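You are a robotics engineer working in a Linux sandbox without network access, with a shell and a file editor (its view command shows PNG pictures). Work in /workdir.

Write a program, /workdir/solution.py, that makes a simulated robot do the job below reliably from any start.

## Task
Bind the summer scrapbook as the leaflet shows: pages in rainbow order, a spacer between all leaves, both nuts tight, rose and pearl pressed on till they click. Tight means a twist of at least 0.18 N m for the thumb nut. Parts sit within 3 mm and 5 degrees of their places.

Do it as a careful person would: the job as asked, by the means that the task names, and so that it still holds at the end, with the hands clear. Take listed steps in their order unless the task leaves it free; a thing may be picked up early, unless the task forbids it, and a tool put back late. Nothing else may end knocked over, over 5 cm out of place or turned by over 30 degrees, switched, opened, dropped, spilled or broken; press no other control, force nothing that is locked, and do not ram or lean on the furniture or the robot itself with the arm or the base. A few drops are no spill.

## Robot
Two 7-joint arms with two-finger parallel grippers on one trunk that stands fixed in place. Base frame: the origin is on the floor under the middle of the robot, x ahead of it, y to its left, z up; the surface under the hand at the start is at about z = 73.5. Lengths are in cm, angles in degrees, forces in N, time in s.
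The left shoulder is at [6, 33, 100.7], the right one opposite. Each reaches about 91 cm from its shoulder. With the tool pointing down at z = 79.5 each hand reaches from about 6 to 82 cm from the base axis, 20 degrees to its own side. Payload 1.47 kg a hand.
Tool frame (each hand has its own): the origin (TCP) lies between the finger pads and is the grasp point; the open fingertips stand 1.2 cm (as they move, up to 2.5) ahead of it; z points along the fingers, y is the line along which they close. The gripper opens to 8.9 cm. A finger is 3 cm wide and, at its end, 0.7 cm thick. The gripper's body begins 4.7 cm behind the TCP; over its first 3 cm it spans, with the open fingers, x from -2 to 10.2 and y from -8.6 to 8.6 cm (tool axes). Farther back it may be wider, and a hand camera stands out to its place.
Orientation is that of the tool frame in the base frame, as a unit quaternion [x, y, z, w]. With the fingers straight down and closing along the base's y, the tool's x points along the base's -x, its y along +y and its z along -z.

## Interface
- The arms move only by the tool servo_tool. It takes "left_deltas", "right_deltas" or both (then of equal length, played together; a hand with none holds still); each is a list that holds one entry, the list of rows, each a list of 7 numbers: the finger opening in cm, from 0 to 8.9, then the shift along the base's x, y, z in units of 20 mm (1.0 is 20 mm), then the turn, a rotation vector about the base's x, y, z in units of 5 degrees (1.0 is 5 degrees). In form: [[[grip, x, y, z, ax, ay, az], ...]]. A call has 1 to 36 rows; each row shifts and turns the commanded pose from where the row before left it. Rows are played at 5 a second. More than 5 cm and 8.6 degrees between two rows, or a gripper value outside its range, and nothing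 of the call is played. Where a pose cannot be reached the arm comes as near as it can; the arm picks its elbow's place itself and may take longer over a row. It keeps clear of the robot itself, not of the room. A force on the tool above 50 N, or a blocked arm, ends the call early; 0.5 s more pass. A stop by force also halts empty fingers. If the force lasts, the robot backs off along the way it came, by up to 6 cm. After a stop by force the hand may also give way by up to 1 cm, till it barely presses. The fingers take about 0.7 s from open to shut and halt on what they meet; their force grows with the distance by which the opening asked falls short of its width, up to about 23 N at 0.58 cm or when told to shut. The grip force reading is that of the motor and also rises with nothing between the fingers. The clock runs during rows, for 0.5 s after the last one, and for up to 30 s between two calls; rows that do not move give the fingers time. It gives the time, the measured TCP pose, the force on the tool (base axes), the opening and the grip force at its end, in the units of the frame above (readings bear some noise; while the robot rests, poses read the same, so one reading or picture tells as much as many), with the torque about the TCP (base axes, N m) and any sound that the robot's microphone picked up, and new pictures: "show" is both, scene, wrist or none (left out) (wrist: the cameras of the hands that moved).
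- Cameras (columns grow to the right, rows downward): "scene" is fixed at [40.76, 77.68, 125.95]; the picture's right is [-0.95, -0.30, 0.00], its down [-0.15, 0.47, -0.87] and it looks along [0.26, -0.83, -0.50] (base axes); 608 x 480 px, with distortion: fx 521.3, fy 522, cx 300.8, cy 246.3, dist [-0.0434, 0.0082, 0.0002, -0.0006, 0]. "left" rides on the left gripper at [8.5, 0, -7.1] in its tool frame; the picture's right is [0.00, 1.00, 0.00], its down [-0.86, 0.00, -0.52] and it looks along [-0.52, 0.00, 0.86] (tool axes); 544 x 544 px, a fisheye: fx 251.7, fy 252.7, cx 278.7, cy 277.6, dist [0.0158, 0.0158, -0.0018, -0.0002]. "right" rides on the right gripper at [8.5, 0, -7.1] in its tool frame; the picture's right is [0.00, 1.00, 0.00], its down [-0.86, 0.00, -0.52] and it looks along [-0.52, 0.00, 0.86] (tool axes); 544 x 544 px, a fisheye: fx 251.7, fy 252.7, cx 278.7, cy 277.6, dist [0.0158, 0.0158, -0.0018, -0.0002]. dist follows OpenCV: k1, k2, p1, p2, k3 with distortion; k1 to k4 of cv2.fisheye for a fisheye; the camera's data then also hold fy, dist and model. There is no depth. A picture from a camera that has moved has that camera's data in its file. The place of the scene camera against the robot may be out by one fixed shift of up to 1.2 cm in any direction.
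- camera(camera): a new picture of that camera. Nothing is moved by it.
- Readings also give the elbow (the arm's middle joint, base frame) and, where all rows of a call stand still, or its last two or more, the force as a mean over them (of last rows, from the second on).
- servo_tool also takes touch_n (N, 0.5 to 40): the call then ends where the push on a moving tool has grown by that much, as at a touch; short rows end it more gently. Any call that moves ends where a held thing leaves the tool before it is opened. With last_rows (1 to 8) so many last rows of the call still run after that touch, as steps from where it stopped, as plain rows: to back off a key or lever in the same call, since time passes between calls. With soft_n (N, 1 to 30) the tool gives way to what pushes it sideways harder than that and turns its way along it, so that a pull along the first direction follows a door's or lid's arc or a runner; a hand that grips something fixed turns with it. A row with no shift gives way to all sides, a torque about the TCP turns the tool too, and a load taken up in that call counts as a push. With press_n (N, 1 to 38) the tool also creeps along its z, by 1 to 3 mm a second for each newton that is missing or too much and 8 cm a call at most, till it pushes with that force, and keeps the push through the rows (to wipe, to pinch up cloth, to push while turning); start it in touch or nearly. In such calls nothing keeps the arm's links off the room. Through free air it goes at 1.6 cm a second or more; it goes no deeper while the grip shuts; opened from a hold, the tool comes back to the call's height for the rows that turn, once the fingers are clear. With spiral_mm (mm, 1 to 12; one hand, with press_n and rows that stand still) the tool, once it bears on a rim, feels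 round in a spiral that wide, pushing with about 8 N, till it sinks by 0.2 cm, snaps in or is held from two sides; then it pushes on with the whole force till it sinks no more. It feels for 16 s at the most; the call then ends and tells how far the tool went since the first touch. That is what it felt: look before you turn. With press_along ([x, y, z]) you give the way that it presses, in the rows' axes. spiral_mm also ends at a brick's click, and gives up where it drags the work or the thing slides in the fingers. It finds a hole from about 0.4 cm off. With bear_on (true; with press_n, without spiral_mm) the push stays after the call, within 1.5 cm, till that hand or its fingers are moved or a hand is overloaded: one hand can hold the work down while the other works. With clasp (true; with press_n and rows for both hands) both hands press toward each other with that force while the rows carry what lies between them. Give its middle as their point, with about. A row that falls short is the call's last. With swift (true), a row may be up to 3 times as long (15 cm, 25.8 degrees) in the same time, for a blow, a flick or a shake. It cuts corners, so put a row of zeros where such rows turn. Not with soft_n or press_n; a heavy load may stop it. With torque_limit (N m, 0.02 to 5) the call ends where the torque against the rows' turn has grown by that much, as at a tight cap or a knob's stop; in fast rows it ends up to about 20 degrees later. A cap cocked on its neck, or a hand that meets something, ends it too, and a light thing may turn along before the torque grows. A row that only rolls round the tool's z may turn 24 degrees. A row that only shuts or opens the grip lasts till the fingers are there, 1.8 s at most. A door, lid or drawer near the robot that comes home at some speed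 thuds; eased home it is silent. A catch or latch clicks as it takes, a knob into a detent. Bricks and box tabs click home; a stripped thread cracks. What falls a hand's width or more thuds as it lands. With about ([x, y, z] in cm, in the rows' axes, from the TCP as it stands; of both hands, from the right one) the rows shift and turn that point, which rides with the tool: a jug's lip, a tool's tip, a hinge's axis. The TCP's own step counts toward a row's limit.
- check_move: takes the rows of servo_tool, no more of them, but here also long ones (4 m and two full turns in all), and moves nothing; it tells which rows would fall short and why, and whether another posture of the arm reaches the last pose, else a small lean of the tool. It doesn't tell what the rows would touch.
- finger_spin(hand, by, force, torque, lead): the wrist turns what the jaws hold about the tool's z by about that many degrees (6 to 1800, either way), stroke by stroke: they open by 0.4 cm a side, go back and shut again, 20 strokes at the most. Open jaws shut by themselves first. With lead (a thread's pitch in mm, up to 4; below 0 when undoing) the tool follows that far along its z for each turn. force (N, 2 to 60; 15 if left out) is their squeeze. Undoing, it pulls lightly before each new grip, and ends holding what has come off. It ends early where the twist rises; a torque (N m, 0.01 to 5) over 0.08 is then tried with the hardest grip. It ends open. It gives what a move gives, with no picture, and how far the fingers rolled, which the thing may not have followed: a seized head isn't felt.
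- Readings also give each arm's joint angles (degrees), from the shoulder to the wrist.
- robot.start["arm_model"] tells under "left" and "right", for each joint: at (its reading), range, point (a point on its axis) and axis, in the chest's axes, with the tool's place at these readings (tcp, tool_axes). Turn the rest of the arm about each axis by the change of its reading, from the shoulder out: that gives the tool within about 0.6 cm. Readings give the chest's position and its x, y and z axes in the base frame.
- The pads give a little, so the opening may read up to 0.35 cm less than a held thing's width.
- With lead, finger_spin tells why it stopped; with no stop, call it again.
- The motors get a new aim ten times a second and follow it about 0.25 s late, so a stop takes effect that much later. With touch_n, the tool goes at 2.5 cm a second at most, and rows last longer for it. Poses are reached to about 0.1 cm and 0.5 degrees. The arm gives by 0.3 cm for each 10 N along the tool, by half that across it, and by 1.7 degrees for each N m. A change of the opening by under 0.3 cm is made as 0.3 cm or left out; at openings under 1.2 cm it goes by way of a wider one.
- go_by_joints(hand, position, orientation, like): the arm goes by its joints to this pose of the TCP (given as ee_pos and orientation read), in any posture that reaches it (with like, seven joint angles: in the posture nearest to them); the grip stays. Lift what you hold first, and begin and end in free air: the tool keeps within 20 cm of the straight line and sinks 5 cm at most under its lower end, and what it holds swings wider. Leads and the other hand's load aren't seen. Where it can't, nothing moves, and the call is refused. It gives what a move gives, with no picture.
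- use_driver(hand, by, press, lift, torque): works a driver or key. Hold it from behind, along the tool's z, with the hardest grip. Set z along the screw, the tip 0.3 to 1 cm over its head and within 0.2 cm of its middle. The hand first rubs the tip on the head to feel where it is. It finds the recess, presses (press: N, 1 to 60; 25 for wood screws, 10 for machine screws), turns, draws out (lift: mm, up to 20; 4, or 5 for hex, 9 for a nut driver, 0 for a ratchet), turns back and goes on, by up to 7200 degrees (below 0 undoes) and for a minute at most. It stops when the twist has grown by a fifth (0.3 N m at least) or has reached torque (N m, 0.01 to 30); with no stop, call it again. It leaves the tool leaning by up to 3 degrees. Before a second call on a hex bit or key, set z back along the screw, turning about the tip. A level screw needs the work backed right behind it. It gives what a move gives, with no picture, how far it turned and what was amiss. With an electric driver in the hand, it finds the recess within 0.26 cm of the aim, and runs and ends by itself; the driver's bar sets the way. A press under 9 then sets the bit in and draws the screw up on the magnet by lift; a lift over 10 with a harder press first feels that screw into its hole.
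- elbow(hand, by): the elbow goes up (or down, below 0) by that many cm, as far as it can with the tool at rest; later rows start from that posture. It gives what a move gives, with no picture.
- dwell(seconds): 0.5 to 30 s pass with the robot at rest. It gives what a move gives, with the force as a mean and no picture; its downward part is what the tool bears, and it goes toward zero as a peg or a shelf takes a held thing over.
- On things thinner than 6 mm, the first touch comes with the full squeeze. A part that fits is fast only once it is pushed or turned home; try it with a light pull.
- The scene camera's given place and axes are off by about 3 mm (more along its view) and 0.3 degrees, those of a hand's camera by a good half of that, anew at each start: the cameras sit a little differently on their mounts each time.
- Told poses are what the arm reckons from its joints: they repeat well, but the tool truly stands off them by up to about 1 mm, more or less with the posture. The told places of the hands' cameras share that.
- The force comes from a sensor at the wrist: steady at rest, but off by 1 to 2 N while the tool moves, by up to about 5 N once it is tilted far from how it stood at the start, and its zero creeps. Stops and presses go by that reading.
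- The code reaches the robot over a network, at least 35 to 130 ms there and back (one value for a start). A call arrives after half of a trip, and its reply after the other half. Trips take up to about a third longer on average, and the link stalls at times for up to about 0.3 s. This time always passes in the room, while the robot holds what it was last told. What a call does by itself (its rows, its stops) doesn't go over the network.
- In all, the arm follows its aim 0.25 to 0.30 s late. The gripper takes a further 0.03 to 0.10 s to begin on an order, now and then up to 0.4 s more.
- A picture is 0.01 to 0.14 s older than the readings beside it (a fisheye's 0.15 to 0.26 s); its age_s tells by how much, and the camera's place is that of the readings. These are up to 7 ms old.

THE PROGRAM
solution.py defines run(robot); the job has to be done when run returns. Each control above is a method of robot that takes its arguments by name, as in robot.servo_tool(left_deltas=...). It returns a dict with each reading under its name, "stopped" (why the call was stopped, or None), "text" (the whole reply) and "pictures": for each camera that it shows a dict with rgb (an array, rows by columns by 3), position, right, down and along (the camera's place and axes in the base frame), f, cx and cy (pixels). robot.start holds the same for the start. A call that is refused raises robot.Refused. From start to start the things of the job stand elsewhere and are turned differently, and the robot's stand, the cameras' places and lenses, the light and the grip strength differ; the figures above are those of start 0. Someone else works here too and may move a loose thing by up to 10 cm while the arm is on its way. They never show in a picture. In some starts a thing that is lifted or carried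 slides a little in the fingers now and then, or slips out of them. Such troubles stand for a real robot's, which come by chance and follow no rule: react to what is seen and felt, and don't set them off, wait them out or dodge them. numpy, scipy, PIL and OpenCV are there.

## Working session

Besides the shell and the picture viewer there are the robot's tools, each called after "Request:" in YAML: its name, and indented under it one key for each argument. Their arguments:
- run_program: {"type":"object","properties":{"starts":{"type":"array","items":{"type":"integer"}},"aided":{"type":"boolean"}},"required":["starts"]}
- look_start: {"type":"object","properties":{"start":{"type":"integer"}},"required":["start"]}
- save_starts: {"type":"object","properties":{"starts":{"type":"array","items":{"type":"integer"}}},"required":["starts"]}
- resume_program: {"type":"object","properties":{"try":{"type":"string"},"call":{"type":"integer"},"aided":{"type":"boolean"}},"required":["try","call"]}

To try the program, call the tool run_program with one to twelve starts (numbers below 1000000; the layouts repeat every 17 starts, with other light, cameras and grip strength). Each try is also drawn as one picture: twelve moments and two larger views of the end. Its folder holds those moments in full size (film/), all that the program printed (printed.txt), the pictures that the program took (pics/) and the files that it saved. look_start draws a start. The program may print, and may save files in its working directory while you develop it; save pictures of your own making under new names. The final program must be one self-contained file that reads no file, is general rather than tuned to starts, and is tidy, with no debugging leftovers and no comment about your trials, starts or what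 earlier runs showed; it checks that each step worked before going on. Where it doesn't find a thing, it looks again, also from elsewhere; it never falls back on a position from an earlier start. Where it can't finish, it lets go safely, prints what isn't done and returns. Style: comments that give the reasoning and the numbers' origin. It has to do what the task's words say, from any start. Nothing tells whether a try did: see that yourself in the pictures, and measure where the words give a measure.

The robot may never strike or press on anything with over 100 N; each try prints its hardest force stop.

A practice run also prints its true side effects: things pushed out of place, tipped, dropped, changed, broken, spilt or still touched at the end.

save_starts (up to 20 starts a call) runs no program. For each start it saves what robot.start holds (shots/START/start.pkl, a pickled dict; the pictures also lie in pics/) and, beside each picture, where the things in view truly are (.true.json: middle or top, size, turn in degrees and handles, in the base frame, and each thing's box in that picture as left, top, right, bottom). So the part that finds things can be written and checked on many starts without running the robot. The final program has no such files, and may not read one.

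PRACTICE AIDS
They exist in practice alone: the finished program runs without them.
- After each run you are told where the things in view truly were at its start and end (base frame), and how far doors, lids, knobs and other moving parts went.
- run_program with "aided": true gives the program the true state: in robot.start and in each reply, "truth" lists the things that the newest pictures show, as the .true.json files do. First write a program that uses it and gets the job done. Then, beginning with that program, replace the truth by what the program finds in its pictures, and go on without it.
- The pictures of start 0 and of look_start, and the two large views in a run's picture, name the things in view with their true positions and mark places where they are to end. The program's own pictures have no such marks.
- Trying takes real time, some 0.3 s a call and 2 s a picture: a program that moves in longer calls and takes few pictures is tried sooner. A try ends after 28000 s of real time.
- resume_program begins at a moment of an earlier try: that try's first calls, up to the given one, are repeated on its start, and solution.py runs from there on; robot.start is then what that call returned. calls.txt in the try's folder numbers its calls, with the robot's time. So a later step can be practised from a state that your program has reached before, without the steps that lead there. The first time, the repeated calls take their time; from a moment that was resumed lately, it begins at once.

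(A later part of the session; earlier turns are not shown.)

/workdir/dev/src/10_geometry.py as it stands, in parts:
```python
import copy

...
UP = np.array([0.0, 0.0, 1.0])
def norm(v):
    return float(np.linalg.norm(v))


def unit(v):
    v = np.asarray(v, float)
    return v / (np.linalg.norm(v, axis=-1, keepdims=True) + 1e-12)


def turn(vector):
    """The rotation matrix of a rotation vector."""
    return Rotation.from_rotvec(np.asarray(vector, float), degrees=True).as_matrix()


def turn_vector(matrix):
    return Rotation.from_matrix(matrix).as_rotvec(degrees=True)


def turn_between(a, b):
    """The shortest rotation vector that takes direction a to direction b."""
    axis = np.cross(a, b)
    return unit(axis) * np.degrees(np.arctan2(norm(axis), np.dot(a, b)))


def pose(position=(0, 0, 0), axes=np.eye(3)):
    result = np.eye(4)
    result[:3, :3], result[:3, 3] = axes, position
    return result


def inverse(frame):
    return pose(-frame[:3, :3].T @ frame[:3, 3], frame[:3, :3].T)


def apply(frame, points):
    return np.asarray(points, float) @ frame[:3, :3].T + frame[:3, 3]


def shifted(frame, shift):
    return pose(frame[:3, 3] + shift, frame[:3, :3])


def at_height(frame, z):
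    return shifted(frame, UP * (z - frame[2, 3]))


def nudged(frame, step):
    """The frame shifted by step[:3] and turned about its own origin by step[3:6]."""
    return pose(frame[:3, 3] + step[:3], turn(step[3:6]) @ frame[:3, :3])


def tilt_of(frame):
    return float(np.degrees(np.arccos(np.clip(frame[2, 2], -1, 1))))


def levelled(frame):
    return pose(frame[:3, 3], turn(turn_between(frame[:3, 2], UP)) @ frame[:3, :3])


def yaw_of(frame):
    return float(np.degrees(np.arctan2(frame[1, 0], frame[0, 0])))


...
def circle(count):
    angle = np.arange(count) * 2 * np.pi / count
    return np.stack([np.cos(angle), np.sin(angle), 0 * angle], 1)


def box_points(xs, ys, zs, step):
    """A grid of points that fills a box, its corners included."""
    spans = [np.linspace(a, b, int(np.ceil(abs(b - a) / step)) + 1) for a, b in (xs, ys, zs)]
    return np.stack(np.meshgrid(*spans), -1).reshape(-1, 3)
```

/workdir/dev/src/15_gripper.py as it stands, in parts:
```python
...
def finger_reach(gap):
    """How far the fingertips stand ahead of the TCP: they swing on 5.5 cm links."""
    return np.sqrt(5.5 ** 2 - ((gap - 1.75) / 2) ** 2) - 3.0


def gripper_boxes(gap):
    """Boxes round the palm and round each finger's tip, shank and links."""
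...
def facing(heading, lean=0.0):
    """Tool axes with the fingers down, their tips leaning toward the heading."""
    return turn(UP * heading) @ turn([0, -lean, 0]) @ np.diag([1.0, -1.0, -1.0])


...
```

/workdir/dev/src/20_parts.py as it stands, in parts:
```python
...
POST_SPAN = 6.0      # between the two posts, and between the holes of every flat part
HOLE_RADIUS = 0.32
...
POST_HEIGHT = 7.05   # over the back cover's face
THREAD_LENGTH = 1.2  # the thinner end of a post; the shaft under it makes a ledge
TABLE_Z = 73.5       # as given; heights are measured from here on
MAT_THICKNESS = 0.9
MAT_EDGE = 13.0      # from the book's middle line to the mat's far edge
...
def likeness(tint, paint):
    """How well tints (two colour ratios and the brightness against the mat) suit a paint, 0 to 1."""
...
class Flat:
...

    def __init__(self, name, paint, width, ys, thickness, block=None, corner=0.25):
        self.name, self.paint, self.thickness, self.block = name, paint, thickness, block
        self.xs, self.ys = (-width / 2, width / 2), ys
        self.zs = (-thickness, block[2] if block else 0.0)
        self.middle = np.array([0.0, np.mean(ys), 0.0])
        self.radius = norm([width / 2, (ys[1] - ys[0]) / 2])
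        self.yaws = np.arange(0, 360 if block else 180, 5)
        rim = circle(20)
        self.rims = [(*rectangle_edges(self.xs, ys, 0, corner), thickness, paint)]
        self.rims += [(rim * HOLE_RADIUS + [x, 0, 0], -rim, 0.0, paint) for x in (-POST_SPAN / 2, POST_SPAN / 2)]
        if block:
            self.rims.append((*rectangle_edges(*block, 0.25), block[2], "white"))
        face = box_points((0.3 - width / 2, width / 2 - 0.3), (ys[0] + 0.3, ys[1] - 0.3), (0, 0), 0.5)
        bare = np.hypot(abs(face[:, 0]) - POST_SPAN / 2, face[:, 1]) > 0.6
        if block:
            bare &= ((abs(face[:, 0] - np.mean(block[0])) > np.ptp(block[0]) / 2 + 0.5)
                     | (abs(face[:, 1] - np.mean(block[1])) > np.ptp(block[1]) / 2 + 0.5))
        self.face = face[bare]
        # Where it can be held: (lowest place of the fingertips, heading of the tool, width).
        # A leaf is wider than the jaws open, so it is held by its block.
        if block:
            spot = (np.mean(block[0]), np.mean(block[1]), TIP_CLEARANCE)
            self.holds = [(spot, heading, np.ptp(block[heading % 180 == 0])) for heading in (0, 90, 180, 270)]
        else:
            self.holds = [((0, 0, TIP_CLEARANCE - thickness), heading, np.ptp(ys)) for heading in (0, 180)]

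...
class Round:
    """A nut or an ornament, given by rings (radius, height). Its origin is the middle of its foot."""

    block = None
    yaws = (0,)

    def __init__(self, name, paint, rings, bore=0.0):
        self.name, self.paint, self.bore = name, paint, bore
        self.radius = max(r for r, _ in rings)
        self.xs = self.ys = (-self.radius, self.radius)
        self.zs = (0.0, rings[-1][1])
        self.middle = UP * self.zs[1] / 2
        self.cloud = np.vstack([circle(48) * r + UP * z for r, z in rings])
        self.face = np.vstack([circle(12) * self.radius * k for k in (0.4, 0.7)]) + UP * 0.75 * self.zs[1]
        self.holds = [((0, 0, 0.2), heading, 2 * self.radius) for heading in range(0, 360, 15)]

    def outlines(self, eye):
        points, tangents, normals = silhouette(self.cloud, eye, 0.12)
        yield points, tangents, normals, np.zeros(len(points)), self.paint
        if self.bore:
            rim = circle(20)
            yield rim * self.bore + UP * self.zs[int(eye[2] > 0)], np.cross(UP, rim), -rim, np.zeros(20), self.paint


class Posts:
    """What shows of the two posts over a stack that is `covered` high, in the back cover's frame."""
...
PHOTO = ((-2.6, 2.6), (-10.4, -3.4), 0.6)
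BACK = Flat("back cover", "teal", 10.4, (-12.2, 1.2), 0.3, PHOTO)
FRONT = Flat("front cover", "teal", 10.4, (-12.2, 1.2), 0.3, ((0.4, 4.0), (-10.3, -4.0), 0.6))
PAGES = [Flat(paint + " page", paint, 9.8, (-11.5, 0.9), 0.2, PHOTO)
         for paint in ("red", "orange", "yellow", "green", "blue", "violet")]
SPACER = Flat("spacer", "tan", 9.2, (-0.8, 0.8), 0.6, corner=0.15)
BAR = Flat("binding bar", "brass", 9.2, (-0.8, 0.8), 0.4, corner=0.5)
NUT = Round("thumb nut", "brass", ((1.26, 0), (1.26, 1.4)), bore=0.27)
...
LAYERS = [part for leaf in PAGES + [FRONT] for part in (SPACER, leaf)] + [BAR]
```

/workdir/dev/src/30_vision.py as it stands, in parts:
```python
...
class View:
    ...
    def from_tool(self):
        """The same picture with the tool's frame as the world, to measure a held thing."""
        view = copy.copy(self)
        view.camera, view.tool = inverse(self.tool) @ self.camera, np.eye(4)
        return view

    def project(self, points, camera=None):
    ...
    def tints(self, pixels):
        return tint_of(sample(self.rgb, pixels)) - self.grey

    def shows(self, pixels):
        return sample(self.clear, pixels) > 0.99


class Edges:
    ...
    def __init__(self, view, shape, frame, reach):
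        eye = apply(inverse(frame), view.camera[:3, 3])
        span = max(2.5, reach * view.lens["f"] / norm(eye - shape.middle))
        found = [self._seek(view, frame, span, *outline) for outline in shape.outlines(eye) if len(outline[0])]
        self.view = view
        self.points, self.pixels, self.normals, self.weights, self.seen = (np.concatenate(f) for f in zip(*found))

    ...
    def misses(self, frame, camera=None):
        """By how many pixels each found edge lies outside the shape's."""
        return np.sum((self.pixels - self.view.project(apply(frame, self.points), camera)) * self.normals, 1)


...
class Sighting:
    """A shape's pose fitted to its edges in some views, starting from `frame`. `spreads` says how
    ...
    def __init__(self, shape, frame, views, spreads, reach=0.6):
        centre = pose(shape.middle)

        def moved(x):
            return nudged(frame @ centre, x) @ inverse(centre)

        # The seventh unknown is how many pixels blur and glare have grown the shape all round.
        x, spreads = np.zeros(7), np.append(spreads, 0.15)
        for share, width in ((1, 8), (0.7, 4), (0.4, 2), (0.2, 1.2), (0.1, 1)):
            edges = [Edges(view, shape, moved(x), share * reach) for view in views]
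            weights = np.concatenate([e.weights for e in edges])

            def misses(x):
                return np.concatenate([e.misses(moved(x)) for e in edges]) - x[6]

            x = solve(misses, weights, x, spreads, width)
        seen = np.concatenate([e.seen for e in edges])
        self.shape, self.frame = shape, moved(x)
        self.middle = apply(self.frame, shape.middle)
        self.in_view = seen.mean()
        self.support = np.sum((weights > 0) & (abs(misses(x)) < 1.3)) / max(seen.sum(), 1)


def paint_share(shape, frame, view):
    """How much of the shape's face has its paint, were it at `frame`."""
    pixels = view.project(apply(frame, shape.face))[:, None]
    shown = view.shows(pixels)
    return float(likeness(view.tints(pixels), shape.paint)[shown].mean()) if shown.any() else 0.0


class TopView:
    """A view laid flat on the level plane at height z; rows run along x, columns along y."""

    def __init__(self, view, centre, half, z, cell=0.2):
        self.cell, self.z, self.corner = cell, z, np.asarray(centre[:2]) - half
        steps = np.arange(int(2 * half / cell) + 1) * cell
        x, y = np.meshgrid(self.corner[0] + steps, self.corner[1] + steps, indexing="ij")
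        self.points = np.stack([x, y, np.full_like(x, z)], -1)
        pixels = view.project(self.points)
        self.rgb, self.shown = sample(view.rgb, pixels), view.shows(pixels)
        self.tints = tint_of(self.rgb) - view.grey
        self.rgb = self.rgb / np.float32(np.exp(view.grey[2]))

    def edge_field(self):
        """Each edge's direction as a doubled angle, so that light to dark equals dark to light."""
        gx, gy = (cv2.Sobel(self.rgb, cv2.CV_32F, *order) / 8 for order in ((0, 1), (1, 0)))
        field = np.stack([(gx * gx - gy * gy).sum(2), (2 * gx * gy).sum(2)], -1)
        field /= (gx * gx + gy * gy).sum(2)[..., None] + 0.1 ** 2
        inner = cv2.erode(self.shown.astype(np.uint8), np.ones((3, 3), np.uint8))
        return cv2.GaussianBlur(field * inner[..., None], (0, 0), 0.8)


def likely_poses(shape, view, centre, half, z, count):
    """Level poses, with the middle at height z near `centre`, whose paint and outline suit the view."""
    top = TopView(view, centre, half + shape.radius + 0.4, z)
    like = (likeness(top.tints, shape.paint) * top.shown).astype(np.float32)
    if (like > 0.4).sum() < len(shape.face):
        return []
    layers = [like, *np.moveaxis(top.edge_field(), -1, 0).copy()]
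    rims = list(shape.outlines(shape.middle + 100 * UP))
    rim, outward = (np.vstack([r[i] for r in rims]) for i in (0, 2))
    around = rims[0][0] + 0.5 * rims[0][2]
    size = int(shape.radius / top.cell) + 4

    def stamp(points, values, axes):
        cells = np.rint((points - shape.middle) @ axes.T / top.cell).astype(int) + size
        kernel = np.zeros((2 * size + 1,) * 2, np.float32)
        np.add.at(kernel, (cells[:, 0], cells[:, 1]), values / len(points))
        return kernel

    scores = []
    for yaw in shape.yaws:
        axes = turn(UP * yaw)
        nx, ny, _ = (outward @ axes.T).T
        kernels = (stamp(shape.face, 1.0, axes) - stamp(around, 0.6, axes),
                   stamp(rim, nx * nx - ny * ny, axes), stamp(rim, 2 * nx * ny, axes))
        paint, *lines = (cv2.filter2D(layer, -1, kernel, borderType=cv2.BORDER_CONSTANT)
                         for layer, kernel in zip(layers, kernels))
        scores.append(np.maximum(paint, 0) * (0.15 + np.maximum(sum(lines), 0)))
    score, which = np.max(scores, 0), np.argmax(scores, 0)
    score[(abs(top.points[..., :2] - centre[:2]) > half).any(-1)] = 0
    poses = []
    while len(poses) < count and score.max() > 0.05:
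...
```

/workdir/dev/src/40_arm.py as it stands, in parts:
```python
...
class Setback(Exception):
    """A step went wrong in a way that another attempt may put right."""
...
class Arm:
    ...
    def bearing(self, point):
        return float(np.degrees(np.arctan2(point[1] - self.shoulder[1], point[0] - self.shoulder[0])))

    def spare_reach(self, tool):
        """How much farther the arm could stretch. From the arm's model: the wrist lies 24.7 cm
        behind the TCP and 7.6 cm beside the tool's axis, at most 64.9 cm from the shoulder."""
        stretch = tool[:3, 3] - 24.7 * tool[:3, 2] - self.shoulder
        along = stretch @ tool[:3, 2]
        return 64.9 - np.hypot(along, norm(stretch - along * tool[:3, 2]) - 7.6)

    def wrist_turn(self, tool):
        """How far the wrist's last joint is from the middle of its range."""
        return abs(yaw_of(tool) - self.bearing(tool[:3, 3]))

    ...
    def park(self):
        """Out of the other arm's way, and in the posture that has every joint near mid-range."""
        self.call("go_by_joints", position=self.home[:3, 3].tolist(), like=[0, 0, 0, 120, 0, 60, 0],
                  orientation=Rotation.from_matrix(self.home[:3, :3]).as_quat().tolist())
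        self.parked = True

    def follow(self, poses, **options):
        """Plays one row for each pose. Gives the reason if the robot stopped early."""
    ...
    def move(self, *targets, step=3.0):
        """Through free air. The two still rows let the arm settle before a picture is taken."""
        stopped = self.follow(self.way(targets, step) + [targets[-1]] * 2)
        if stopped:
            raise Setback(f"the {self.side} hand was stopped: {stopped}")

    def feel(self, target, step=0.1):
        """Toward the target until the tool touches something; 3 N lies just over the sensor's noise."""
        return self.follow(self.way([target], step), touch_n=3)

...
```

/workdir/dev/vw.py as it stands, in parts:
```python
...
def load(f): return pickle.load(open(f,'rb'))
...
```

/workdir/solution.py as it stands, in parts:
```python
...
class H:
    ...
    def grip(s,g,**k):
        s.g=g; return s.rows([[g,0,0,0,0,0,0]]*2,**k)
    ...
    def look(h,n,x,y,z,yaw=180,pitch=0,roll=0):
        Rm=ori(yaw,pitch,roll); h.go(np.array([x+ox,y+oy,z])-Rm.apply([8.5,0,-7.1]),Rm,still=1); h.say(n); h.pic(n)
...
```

```bash
cd /workdir/dev && python - <<'E'
v=open('src/30_vision.py').read()
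v=v.replace('''        self.view = view
        self.points,''','''        self.view, self.rim = view, np.repeat(np.arange(len(found)), [len(f[0]) for f in found])
        self.points,''')
v=v.replace('''        seen = np.concatenate([e.seen for e in edges])
''','''        seen, rim = np.concatenate([e.seen for e in edges]), np.concatenate([e.rim for e in edges])
        fits = (weights > 0) & (abs(misses(x)) < 1.3)
''')
v=v.replace('''        self.support = np.sum((weights > 0) & (abs(misses(x)) < 1.3)) / max(seen.sum(), 1)
''','''        self.support = fits.sum() / max(seen.sum(), 1)
        self.weakest = min((fits[seen & (rim == i)].mean() for i in set(rim) if seen[rim == i].mean() > 0.5), default=0)
''')
a=v.index('def paint_share'); b=v.index('class TopView')
v=v[:a]+'''def paint_share(paint, points, view):
    """How many of the points show that paint, 0 to 1."""
    pixels = view.project(points)[:, None]
    shown = view.shows(pixels)
    return float(likeness(view.tints(pixels), paint)[shown].mean()) if shown.any() else 0.0


def recognise(shape, guess, view):
    """The sighting of a part that lies about at `guess`, or None if it is not there."""
    sighting = Sighting(shape, guess, [view], shape.spreads)
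    inside, outside = (paint_share(shape.paint, apply(sighting.frame, p), view) for p in (shape.face, shape.halo))
    sighting.merit = sighting.support * (inside - outside)
    if sighting.in_view > 0.5 and sighting.support > 0.6 and sighting.weakest > 0.4 and sighting.merit > 0.22:
        return sighting
    return None


def is_mat(tints):
    return (np.linalg.norm(tints[..., :2], axis=-1) < 0.07) & (tints[..., 2] < 0.28)


'''+v[b:]
v=v.replace('''    around = rims[0][0] + 0.5 * rims[0][2]
''','').replace('stamp(around,','stamp(shape.halo,')
open('src/30_vision.py','w').write(v)
p=open('src/20_parts.py').read()
p=p.replace('''    def __init__(self, name, paint, width, ys, thickness, block=None, corner=0.25):''','''    spreads = (1, 1, 1, 3, 3, 5)

    def __init__(self, name, paint, width, ys, thickness, block=None, corner=0.25, holes=True):''')
p=p.replace('''        self.rims += [(rim * HOLE_RADIUS''','''        self.halo = self.rims[0][0] + 0.6 * self.rims[0][1]
        if holes:
            self.rims += [(rim * HOLE_RADIUS''')
p=p.replace('0.3, PHOTO)\nFRONT','0.3, PHOTO, holes=False)\nFRONT')
p=p.replace('''    yaws = (0,)
''','''    yaws = (0,)
    spreads = (1, 1, 0.5, 0.1, 0.1, 0.01)
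''')
p=p.replace('''        self.holds = [((0, 0, 0.2)''','''        self.halo = circle(24) * (self.radius + 0.6) + self.middle
        self.holds = [((0, 0, 0.2)''')
open('src/20_parts.py','w').write(p)
E
cat > src/50_bench.py <<'E'
# ---------------------------------------------------------------------------
# The bench: where things lie, and how to get a hand over them.
# ---------------------------------------------------------------------------

# Fingertips travel at this height: 2.5 cm over the posts, the tallest thing on the mat.
TRAVEL_Z = TABLE_Z + MAT_THICKNESS + BACK.thickness + POST_HEIGHT + 2.5
CAMERA_PLACE = (8.5, 0, -7.1)  # in the tool's frame, as given


def raised(tool):
    """The same pose at travelling height."""
    return at_height(tool, TRAVEL_Z + 2.5)


class Bench:
    """Both arms, and what they know of the parts and of the book."""

    def __init__(self, robot):
        self.arms = [Arm(robot, "left"), Arm(robot, "right")]
        self.overview, self.leads = [], {}
        self.book, self.height = None, 0.0  # the back cover's frame; the height of the stack on it

    def go_over(self, arm, tool, step=4.5):
        """Up, then across. Only one arm at a time is over the mat."""
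        for other in self.arms:
            if other is not arm:
                self.send_home(other)
        lifts = [raised(arm.aim)] if arm.aim[2, 3] < raised(arm.aim)[2, 3] - 0.3 else []
        arm.move(*lifts, tool, step=step)

    def send_home(self, arm):
        if not arm.parked:
            arm.move(at_height(arm.aim, max(arm.aim[2, 3], raised(arm.aim)[2, 3])), arm.home, step=4.5)
            arm.park()

    def nearest_arm(self, point):
        return min(self.arms, key=lambda arm: norm(arm.shoulder - point))

    def survey(self, shift=(0, 0)):
        """Pictures from 30 cm up, in a row along the mat, which has the book near its middle."""
        middle = 0.0 if self.book is None else apply(self.book, BACK.middle)[1]
        self.overview, self.leads = [], {}
        for y in middle + shift[1] + np.array([38, 13, -13, -38]):
            station = np.array([62 + shift[0], y, TABLE_Z + 24])
            arm = self.nearest_arm(station)
            arm.opening = WIDEST
            self.go_over(arm, self.within_reach(arm, pose(station, facing(0))))
            self.overview.append(arm.look())

    @staticmethod
    def within_reach(arm, tool):
        while arm.spare_reach(tool) < 1:
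            tool = shifted(tool, 0.5 * unit((arm.shoulder - tool[:3, 3]) * [1, 1, 0]))
        return tool

    def in_book(self, sighting):
        """Whether this is one of the parts that are bound already."""
        if self.book is None or sighting.shape is BACK:
            return False
        x, y, z = apply(inverse(self.book), sighting.frame[:3, 3])
        if sighting.shape is NUT:
            return np.hypot(abs(x) - POST_SPAN / 2, y) < 1.5
        return np.hypot(x, y) < 0.6 and z < self.height + 0.15

    def spot(self, shape, view, centre, half, levels=(1.0,)):
        """The loose parts of a kind in a view, tried at these heights over the mat."""
        found = []
        for level in levels:
            for guess in likely_poses(shape, view, centre, half, TABLE_Z + MAT_THICKNESS + level, 2 if shape.block else 6):
                sighting = recognise(shape, guess, view)
                if sighting and not self.in_book(sighting):
                    found.append(sighting)
        return found

    def lead(self, shape):
        """Where the overview shows such a part; it looks anew, also from elsewhere, if nowhere."""
        for shift in (None, (0, 0), (-8, -12), (4, 12)):
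            if shift:
                self.survey(shift)
            if shape not in self.leads:
                levels = (1.0, 0.0, 2.5, 4.0, 5.5) if shift else (1.0,)
                found = [s for view in self.overview for s in self.spot(shape, view, view.camera[:3, 3] - [3, 0, 0], 23, levels)]
                leads = self.leads[shape] = []
                for sighting in sorted(found, key=lambda s: -s.merit):
                    if all(norm((sighting.middle - other.middle)[:2]) > 1.5 for other in leads):
                        leads.append(sighting)
                if shape is SPACER:
                    leads.sort(key=lambda s: -s.middle[1])
            if self.leads[shape]:
                return self.leads[shape][0]
        raise Setback(f"no {shape.name} is to be seen")

    def look_down(self, arm, point):
        """A picture from straight over a point, as nearly as the arm's reach allows."""
        axes = facing(np.clip(arm.bearing(point), -30, 30))
        arm.opening = WIDEST
        self.go_over(arm, self.within_reach(arm, raised(pose(point - axes @ CAMERA_PLACE, axes))))
        return arm.look()

    def inspect(self, arm, lead):
        """A close look at a part. If somebody has moved it, it lies within 10 cm."""
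        for _ in range(3):
            view = self.look_down(arm, lead.middle)
            sighting = recognise(lead.shape, lead.frame, view)
            if sighting and not self.in_book(sighting):
                return sighting, view
            nearby = self.spot(lead.shape, view, lead.middle, 12, (1.0, 0.0))
            if not nearby:
                break
            lead = min(nearby, key=lambda s: norm(s.middle - lead.middle))
        raise Setback(f"the {lead.shape.name} is not where it was seen")

    def calibrate(self, arm):
        """Finds how the camera really sits, by viewing the nearest pages with the hand turned and leaned."""
        pages = [self.lead(page) for page in PAGES]
        anchor = min(pages, key=lambda s: norm(s.middle - arm.shoulder * [1, 0.6, 1])).middle
        views = []
        for heading, lean in ((-100, 0), (0, 0), (0, 30), (100, 25), (100, 0)):
            self.go_over(arm, shifted(raised(pose(anchor, facing(heading, lean))), 2 * UP))
            views.append(arm.look())
        arm.mount = camera_mount([s for s in pages if norm(s.middle - anchor) < 18], views)

    def get_ready(self):
        for arm in self.arms:
            arm.park()
        self.survey()
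        for arm in self.arms[::-1]:
            self.calibrate(arm)
        back = self.lead(BACK)
        self.book = levelled(self.inspect(self.nearest_arm(back.middle), back)[0].frame)


E
cat > src/60_hold.py <<'E'
# ---------------------------------------------------------------------------
# Holding a part: which arm takes it, and how.
# ---------------------------------------------------------------------------

PLAY = 1.1  # the jaws open this much wider than a part; the strips lie only 2 cm apart


def awkwardness(bench, arm, tool, gap):
    """What a pose of the tool costs, counted like degrees of lean; infinite where it cannot be had."""
    spare = min(arm.spare_reach(tool), arm.spare_reach(raised(tool)))
    if spare < 0.35 or arm.wrist_turn(tool) > 150 or abs(yaw_of(tool)) > 168:
        return np.inf
    # Near full stretch the arm grows clumsy.
    cost = 4 * max(0.0, 1.2 - spare) + arm.wrist_turn(tool) / 60
    in_book = inverse(bench.book) @ tool
    book = np.vstack([box_points(BACK.xs, BACK.ys, (bench.height - 0.1,) * 2, 1.0)]
                     + [box_points((x, x), (0, 0), (0, POST_HEIGHT), 0.7) for x in (-3.3, -2.7, 2.7, 3.3)])
    book = apply(inverse(in_book), book)
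    for box in np.array(gripper_boxes(gap)[1:] + WRIST_BOXES):
        cost += 30 * ((book > box[:, 0]) & (book < box[:, 1])).all(1).any()
    # The leaflet stands 2 cm or more behind the mat and leans back by 30 degrees.
    wrist = apply(in_book, np.vstack([box_points(*box, 20) for box in WRIST_BOXES]))
    return cost + 8 * max(0.0, (wrist[:, 0] - MAT_EDGE - 2 - 0.5 * wrist[:, 2]).max())


def clutter(view, tool, width, on_mat):
    """How much of the ground under the open fingers is not what the part itself stands on."""
    tip = finger_reach(width)
    soles = np.vstack([box_points((-1.7, 1.7), (side * (width / 2 + 0.4), side * (width / 2 + 1.6)), (tip, tip), 0.4)
                       for side in (-1, 1)])
    return np.mean(is_mat(view.tints(view.project(apply(tool, soles))[:, None])) != on_mat)


class Hold:
    """A way to hold a part: `held` is the part's pose in the tool's frame. `goal` is where this
    hold can put it, or None if the part has to be set down and taken again."""

    def __init__(self, arm, shape, spot, heading, width, lean, slide):
        self.arm, self.shape, self.width, self.lean, self.goal = arm, shape, width, lean, None
        axes = facing(heading, lean)
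        tips = spot + slide * facing(heading)[:, 0] + UP * FINGER_HALF_WIDTH * abs(np.sin(np.radians(lean)))
        self.held = inverse(pose(tips - finger_reach(width) * axes[:, 2], axes))
        # Held along its length, a leaf's block best resists a push at the holes.
        self.cost = abs(lean) + 2 * abs(slide) + (8 if shape.block and heading % 180 else 0)

    def tool_for(self, frame):
        return frame @ inverse(self.held)


def choose_hold(bench, sighting, goals, view=None):
    """The cheapest hold. The tool leans only where the arm is too short for an upright one."""
    shape, holds = sighting.shape, []
    for arm, way, slide in itertools.product(bench.arms, shape.holds, (0, -0.7, 0.7)):
        for lean in range(-27, 28, 3):
            hold = Hold(arm, shape, *way, lean, slide)
            if arm.spare_reach(hold.tool_for(sighting.frame)) > 0:
                holds.append(hold)
    best = None
    for hold in sorted(holds, key=lambda h: h.cost):
        if best and hold.cost >= best.cost:
            break
        tool = hold.tool_for(sighting.frame)
        hold.cost += awkwardness(bench, hold.arm, tool, hold.width + PLAY)
        if view and isinstance(shape, Round):
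            hold.cost += 40 * clutter(view, tool, hold.width, sighting.frame[2, 3] > TABLE_Z + MAT_THICKNESS / 2)
        if hold.cost >= (best.cost if best else np.inf):
            continue
        costs = [awkwardness(bench, hold.arm, hold.tool_for(goal), hold.width + PLAY) for goal in goals]
        if min(costs) < 40 and not (hold.lean and isinstance(shape, Round)):
            hold.goal = goals[np.argmin(costs)]
        hold.cost += 40 if hold.goal is None else min(costs)
        if best is None or hold.cost < best.cost:
            best = hold
    if best is None:
        raise Setback(f"the {shape.name} lies out of reach")
    return best


def at_rest(frame):
    """A tilt of under 3 degrees is within the error of the fit, and is taken for level."""
    return levelled(frame) if tilt_of(frame) < 3 else frame


def pick_up(bench, shape, goals):
    """Takes a loose part of this kind and lifts it to travelling height."""
    lead = bench.lead(shape)
    bench.leads[shape].remove(lead)
    sighting, view = bench.inspect(choose_hold(bench, lead, goals).arm, lead)
    sighting.frame = at_rest(sighting.frame)
    hold = choose_hold(bench, sighting, goals, view)
    arm, tool = hold.arm, hold.tool_for(sighting.frame)
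    clear = (np.ptp(shape.zs) + 0.6) * UP
    arm.opening = min(hold.width + PLAY, WIDEST)
    bench.go_over(arm, raised(tool))
    if arm.feel(shifted(tool, clear), step=0.5):
        raise Setback(f"something is in the way over the {shape.name}")

    # A last look from just over the part, which somebody may have moved meanwhile.
    last = arm.look()
    check = recognise(shape, sighting.frame, last)
    if check is None or norm(check.middle - sighting.middle) > 0.8:
        bench.leads[shape].insert(0, sighting)
        raise Setback(f"the {shape.name} has moved")
    hold.source = at_rest(Sighting(shape, sighting.frame, [view, last], shape.spreads, 0.4).frame)
    tool = hold.tool_for(hold.source)
    arm.follow(arm.way([shifted(tool, clear), tool], 0.15), touch_n=3)
    if arm.tool[2, 3] > tool[2, 3] + 0.3:
        raise Setback(f"the fingers do not get down beside the {shape.name}")
    arm.grip(hold.width - 0.8)
    if abs(arm.gap - hold.width) > 0.45:
        raise Setback(f"the fingers missed the {shape.name}")
    hold.held = inverse(arm.tool) @ hold.source
    arm.move(shifted(arm.aim, 0.5 * UP), shifted(arm.aim, 2 * UP), raised(hold.tool_for(levelled(hold.source))))
    return hold


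def remeasure(hold, view):
    """Follows a part that has slid between the pads. They keep it square to their closing line."""
    if hold.arm.gap < hold.width - 0.55:
        raise Setback(f"the {hold.shape.name} slipped out of the fingers")
    sighting = Sighting(hold.shape, hold.held, [view.from_tool()], (0.5, 0.2, 0.5, 0.5, 5, 0.5))
    if sighting.support < 0.6:
        raise Setback(f"the {hold.shape.name} does not show in the fingers")
    hold.held = sighting.frame


E
cat > src/70_bind.py <<'E'
# ---------------------------------------------------------------------------
# Threading the flat parts onto the posts.
# ---------------------------------------------------------------------------

def look_past(bench, hold, points):
    """A picture of some points from over them, with the hand turned as it will be at the goal and
    drawn back until they show past what it holds. The arm's and the camera's errors then cancel."""
    tool = raised(hold.tool_for(hold.goal))
    ahead = unit(tool[:3, 0] * [1, 1, 0])
    across = np.cross(UP, ahead)
    corners = apply(tool @ hold.held, box_points(hold.shape.xs, hold.shape.ys, hold.shape.zs, 20))
    eye = apply(tool, CAMERA_PLACE)
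    back = min((points @ ahead).min() - (corners @ ahead).max() - 1.5, (points.mean(0) - eye) @ ahead)
    # From a little to one side the posts show their shafts, not just their ends.
    aside = (points.mean(0) - 3.5 * bench.book[:3, 1] - eye) @ across
    bench.go_over(hold.arm, bench.within_reach(hold.arm, shifted(tool, back * ahead + aside * across)), step=3)
    return hold.arm.look()


def sight_posts(bench, hold):
    """Measures the posts anew, for the book has play in its brackets, and moves the goal with them."""
    view = look_past(bench, hold, apply(bench.book, [[-POST_SPAN / 2, 0, 0], [POST_SPAN / 2, 0, 0]]))
    remeasure(hold, view)
    posts = Sighting(Posts(bench.height), bench.book, [view], (0.5, 0.5, 0.01, 0.01, 0.01, 0.5), 0.3)
    if posts.support < 0.5:
        raise Setback("the posts are not where they were")
    hold.goal = posts.frame @ inverse(bench.book) @ hold.goal
    bench.book = posts.frame


def thread(bench, hold):
    """Brings a flat part down over both posts and lets go of it on the stack."""
    arm, shape = hold.arm, hold.shape
    sight_posts(bench, hold)
    free = POST_HEIGHT - bench.height

    def tool_at(rise, offset=np.zeros(6)):
        return hold.tool_for(shifted(nudged(hold.goal, offset), rise * UP))

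    def rise():
        return (arm.tool @ hold.held)[2, 3] - hold.goal[2, 3]

    arm.move(raised(tool_at(0)), tool_at(free + 0.7))
    offsets = [np.zeros(6)] + [np.append(r * p, [0, 0, 0]) for r in (0.08, 0.16) for p in circle(6)]
    for offset in offsets:
        remeasure(hold, arm.look())
        arm.move(tool_at(min(rise() + 0.25, free + 0.35), offset))
        if not arm.feel(tool_at(max(free - THREAD_LENGTH - 0.4, 0), offset)) or rise() < 0.1:
            break
    else:
        raise Setback(f"the {shape.name} does not go down the posts")
    for _ in range(3):
        if rise() > 0.5:
            arm.feel(tool_at(0.3, offset), step=0.3)
    arm.feel(tool_at(-0.05, offset))
    release(hold)


def release(hold):
    arm = hold.arm
    arm.grip(hold.width + PLAY)
    arm.move(shifted(arm.aim, UP), raised(arm.aim))


def is_seated(bench, arm, shape):
    """Whether such a part lies flat on top of the stack, with its holes round the posts."""
    seat = shifted(bench.book, (bench.height + shape.thickness) * UP)
    sighting = recognise(shape, seat, bench.look_down(arm, apply(seat, shape.middle)))
    return bool(sighting) and norm(sighting.frame[:3, 3] - seat[:3, 3]) < 0.3 and tilt_of(sighting.frame) < 5


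def bind(bench, shape):
    for _ in range(3):
        seat = shifted(bench.book, (bench.height + shape.thickness) * UP)
        goals = [seat] if shape.block else [seat, seat @ pose(axes=turn(180 * UP))]
        try:
            hold = pick_up(bench, shape, goals)
        except Setback as setback:
            print(setback)
            for arm in bench.arms:
                if not arm.parked and arm.opening < arm.gap + 0.2 < 8:
                    arm.grip(arm.gap + 0.8)
            continue
        thread(bench, hold)
        if not is_seated(bench, hold.arm, shape):
            print("not seated", shape.name)
        bench.height += shape.thickness
        return
    raise Setback(f"the {shape.name} is not in the book")


E
cat > src/85_run.py <<'E'
def run(robot):
    bench = Bench(robot)
    try:
        bench.get_ready()
        for shape in LAYERS:
            bind(bench, shape)
    except Setback as setback:
        print("Not done:", setback)
E
sed -i 's/^import copy$/import copy\nimport itertools/' src/10_geometry.py
cat > hooks.py <<'E'


# ======================= DEV HOOKS (not part of the final file) =======================
import pickle as _pk, time as _time, sys as _sys, builtins as _bi
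np.set_printoptions(precision=2, suppress=True, linewidth=200)
_LOG = open('log.txt', 'w', buffering=1)
_S = dict(calls=0, pics=0, t=0.0, views=[], bench=None, quiet=0)
def log(*a): _bi.print('%6.1f' % _S['t'], *a, file=_LOG)
def print(*a):
    log('PRINT', *a); _bi.print('%.0f' % _S['t'], *a)
def _f(fr): return '%s rv%s yaw %.1f' % (fr[:3, 3], np.round(turn_between(UP * np.sign(fr[2, 2]), fr[:3, 2])[:2], 1), yaw_of(fr))
def _who(n=2):
    f = _sys._getframe(n); names = []
    while f and len(names) < 2:
        if f.f_code.co_name not in ('follow', 'call', 'w', '<listcomp>', '<genexpr>'): names.append(f.f_code.co_name)
        f = f.f_back
    return '<'.join(names)
class _Robot:
    def __init__(s, r): s._r = r; s.start = r.start; s.Refused = r.Refused
    def __getattr__(s, name):
        def w(**k):
            _S['calls'] += 1
            r = getattr(s._r, name)(**k)
            if name in ('camera', 'check_move'): return r
            _S['t'] = r['t']; side = k.get('hand') or ('left' if 'left_deltas' in k else 'right')
            fr = pose(r[side + '_ee_pos'], Rotation.from_quat(r[side + '_orientation']).as_matrix())
            ex = {a: v for a, v in r.items() if not a.startswith(('left', 'right', 'chest', 'stopped')) and a not in ('text', 't', 'pictures', 'truth', 'arm_model')}
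            arm = [a for a in _S['bench'].arms if a.side == side][0] if _S['bench'] else None
            err = 'e%s%s' % (fr[:3, 3] - arm.aim[:3, 3], np.round(turn_vector(fr[:3, :3] @ arm.aim[:3, :3].T), 1)) if arm and name == 'servo_tool' else ''
            log('#%d' % _S['calls'], side[0].upper(), _who(), '' if name == 'servo_tool' else name, _f(fr), err, 'F', r[side + '_wrist_force'], 'Tz', r[side + '_wrist_torque'][2], 'gap', r[side + '_finger_gap'], r[side + '_grip_force'],
                ('STOP ' + r['stopped'][:110]) if r['stopped'] else '', ex or '', 'OUT-OF-REACH' if 'out of reach' in r['text'] else '')
            return r
        return w
_look = Arm.look
def _look2(s):
    v = _look(s); v.n = _S['pics']; _S['pics'] += 1
    d = dict(v.lens); d['rgb'] = cv2.imencode('.png', np.asarray(d['rgb']))[1]
    _pk.dump((d, s.tool, s.gap, s.mount, s.grey), open('v%03d.pkl' % v.n, 'wb')); log('  look v%03d' % v.n, _who()); return v
Arm.look = _look2
_binit = Bench.__init__
def _binit2(s, r): _binit(s, r); _S['bench'] = s
Bench.__init__ = _binit2
_sinit = Sighting.__init__
_SG = []
def _sinit2(s, shape, frame, views, *a, **k):
    _sinit(s, shape, frame, views, *a, **k)
    if not _S['quiet']:
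        name = getattr(shape, 'name', 'posts'); intool = bool(np.allclose(views[0].tool, np.eye(4)))
        _SG.append((name, getattr(shape, 'covered', None), frame, s.frame, [v.n for v in views], intool)); _pk.dump(_SG, open('sightings.pkl', 'wb'))
        log('    fit%d' % (len(_SG) - 1), name, _who(), [v.n for v in views], _f(s.frame), 'd', s.frame[:3, 3] - frame[:3, 3], np.round(turn_vector(s.frame[:3, :3] @ frame[:3, :3].T), 1), 'sup %.2f weak %.2f vis %.2f' % (s.support, s.weakest, s.in_view),
            'paint %.2f %.2f' % tuple(paint_share(shape.paint, apply(s.frame, p), views[0]) for p in (shape.face, shape.halo)) if hasattr(shape, 'face') else '')
Sighting.__init__ = _sinit2
_spot = Bench.spot
def _spot2(s, shape, view, *a, **k):
    _S['quiet'] += 1; t = _time.process_time(); r = _spot(s, shape, view, *a, **k); _S['quiet'] -= 1
    if r: log('    spot', shape.name, view.n, ['%s %.2f' % (np.round(x.middle, 1), x.merit) for x in r], '%.1fs' % (_time.process_time() - t))
    return r
Bench.spot = _spot2
_ch = choose_hold
def choose_hold(*a, **k):
    t = _time.process_time(); h = _ch(*a, **k)
    log('  hold', h.shape.name, h.arm.side, 'lean', h.lean, 'w', h.width, 'cost %.1f' % h.cost, 'relay' if h.goal is None else '', _f(inverse(h.held)), '%.1fs' % (_time.process_time() - t)); return h
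_cm = camera_mount
def camera_mount(*a):
    m = _cm(*a); log('  mount', m[:3, 3], turn_vector(m[:3, :3])); return m
def _save(bench, tag):
    log('STATE', tag, 'call', _S['calls'])
    _pk.dump(dict(book=bench.book, height=bench.height, arms=[(a.mount, a.grey, a.parked, a.opening, a.aim) for a in bench.arms]), open('state_%s.pkl' % tag, 'wb'))
def _restore(robot, f):
    d = _pk.load(open(f, 'rb')) if isinstance(f, str) else f
    if 'arm_model' not in robot.start: robot.start['arm_model'] = {'left': {'point': [[6, 33, 0]]}, 'right': {'point': [[6, -33, 0]]}}
    b = Bench(robot); b.book, b.height = d['book'], d['height']
    for a, x in zip(b.arms, d['arms']): a.mount, a.grey, a.parked, a.opening, a.aim = x
    return b
_bind = bind
def bind(bench, shape):
    log('=====', shape.name); _bind(bench, shape)
    if shape is BAR:
        for a in bench.arms: bench.send_home(a)
        _save(bench, 'bar')
_run = run
def run(robot): _run(_Robot(robot)); log('END')
E
cat > build.sh <<'E'
#!/bin/bash
# build.sh [pure | extra files...]
cd /workdir
if [ "$1" = pure ]; then cat dev/src/*.py > solution.py; else cat dev/src/*.py dev/hooks.py "$@" > solution.py; fi
python -m py_compile solution.py && rm -rf __pycache__ && wc -l solution.py
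E
chmod +x build.sh; ./build.sh; python -m pyflakes ../solution.py 2>&1 | head
```

```text
1109 solution.py
python3.13: No module named pyflakes
```

Request:
run_program:
  starts: [1,10]

```text
start 1: the program ran to its end; ended at 601 s after 336 calls; force stops 0; side effects: al page blue is still touched; picture: runs/012_start1/film.png
truly, at the start (base frame, cm): spacer strip middle [67.5, 39.1, 75.5], turned -90.0 degrees; scrapbook page middle [53.5, 33.6, 75.7], turned -90.0 degrees; spacer strip middle [67.5, 35.5, 75.5], turned -90.0 degrees; scrapbook page middle [53.5, -15.4, 75.7], turned -90.0 degrees; spacer strip middle [67.5, 31.9, 75.5], turned -90.0 degrees; scrapbook page middle [53.5, 17.6, 75.7], turned -90.0 degrees; spacer strip middle [67.5, 28.3, 75.5], turned -90.0 degrees; scrapbook page middle [53.5, -31.4, 75.7], turned -90.0 degrees; spacer strip middle [67.5, -28.9, 75.5], turned -90.0 degrees; scrapbook page middle [53.0, 1.1, 75.7], turned -90.0 degrees; spacer strip middle [67.5, -32.5, 75.5], turned -90.0 degrees; scrapbook page middle [66.3, 17.6, 75.7], turned -90.0 degrees; spacer strip middle [67.5, -36.1, 75.5], turned -90.0 degrees; scrapbook front cover middle [66.3, -15.0, 75.9], turned -90.0 degrees; binding bar middle [67.5, -25.3, 75.4], turned -90.0 degrees; thumb nut middle [75.2, 33.0, 75.1], turned 68.0 degrees
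truly, at the end (base frame, cm): spacer strip middle [66.4, 7.1, 75.1], turned -91.0 degrees; scrapbook page middle [66.3, 1.1, 75.8], turned -91.0 degrees; spacer strip middle [66.4, 7.0, 75.9], turned -91.0 degrees; scrapbook page middle [66.3, 1.1, 76.6], turned -91.0 degrees; spacer strip middle [66.4, 7.0, 76.7], turned -91.0 degrees; scrapbook page middle [66.3, 1.2, 77.4], turned -90.0 degrees; spacer strip middle [66.3, 7.1, 77.5], turned -90.0 degrees; scrapbook page middle [66.3, 1.1, 78.2], turned -90.0 degrees; spacer strip middle [66.3, 7.1, 78.3], turned -90.0 degrees; scrapbook page middle [66.4, 1.1, 81.2], turned -90.0 degrees; spacer strip middle [67.5, -32.5, 75.5], turned -90.0 degrees; scrapbook page middle [66.3, 17.6, 75.7], turned -90.0 degrees; spacer strip middle [67.5, -36.1, 75.5], turned -90.0 degrees; scrapbook front cover middle [66.3, -15.0, 75.9], turned -90.0 degrees; binding bar middle [67.5, -25.3, 75.4], turned -90.0 degrees; thumb nut middle [75.2, 33.0, 75.1], turned 68.0 degrees
311 not seated spacer
406 the right hand was stopped: stopped in row 7 (right hand): the held thing left the tool; the commanded pose is now the measured one
480 the spacer is not where it was seen
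601 Not done: the blue page does not go down the posts

start 10: the program ran to its end; ended at 724 s after 441 calls; force stops 0; side effects: none; picture: runs/012_start10/film.png
truly, at the start (base frame, cm): spacer strip middle [72.5, 29.1, 75.5], turned -90.0 degrees; scrapbook page middle [58.5, 23.6, 75.7], turned -90.0 degrees; spacer strip middle [72.5, 25.5, 75.5], turned -90.0 degrees; scrapbook page middle [58.5, -25.4, 75.7], turned -90.0 degrees; spacer strip middle [72.5, 21.9, 75.5], turned -90.0 degrees; scrapbook page middle [58.5, 7.6, 75.7], turned -90.0 degrees; spacer strip middle [72.5, 18.3, 75.5], turned -90.0 degrees; scrapbook page middle [58.5, -41.4, 75.7], turned -90.0 degrees; spacer strip middle [72.5, -38.9, 75.5], turned -90.0 degrees; scrapbook page middle [58.0, -8.9, 75.7], turned -90.0 degrees; spacer strip middle [72.5, -42.5, 75.5], turned -90.0 degrees; scrapbook page middle [71.3, 7.6, 75.7], turned -90.0 degrees; spacer strip middle [72.5, -46.1, 75.5], turned -90.0 degrees; scrapbook front cover middle [71.3, -25.0, 75.9], turned -90.0 degrees; binding bar middle [72.5, -35.3, 75.4], turned -90.0 degrees; thumb nut middle [83.4, 20.9, 75.1], turned 59.0 degrees
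truly, at the end (base frame, cm): spacer strip middle [71.3, -2.9, 75.1], turned -89.0 degrees; scrapbook page middle [71.2, -8.8, 75.8], turned -90.0 degrees; spacer strip middle [71.2, -2.9, 75.9], turned -90.0 degrees; scrapbook page middle [71.2, -8.8, 76.6], turned -90.0 degrees; spacer strip middle [71.2, -2.8, 76.7], turned -90.0 degrees; scrapbook page middle [71.2, -8.7, 77.4], turned -90.0 degrees; spacer strip middle [71.2, -2.9, 77.5], turned -90.0 degrees; scrapbook page middle [71.2, -8.8, 78.2], turned -90.0 degrees; spacer strip middle [71.2, -2.9, 78.3], turned -90.0 degrees; scrapbook page middle [71.3, -8.8, 79.0], turned -90.0 degrees; spacer strip middle [71.2, -2.9, 79.1], turned -90.0 degrees; scrapbook page middle [71.3, -8.8, 79.8], turned -89.0 degrees; spacer strip middle [72.6, -45.7, 75.5], turned -86.0 degrees; scrapbook front cover middle [71.3, -25.0, 75.9], turned -90.0 degrees; binding bar middle [72.5, -35.3, 75.4], turned -90.0 degrees; thumb nut middle [83.4, 20.9, 75.1], turned 59.0 degrees
132 not seated spacer
233 not seated spacer
451 the spacer is not where it was seen
658 the fingers missed the spacer
704 the fingers missed the spacer
724 the spacer lies out of reach
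724 Not done: the spacer is not in the book
```

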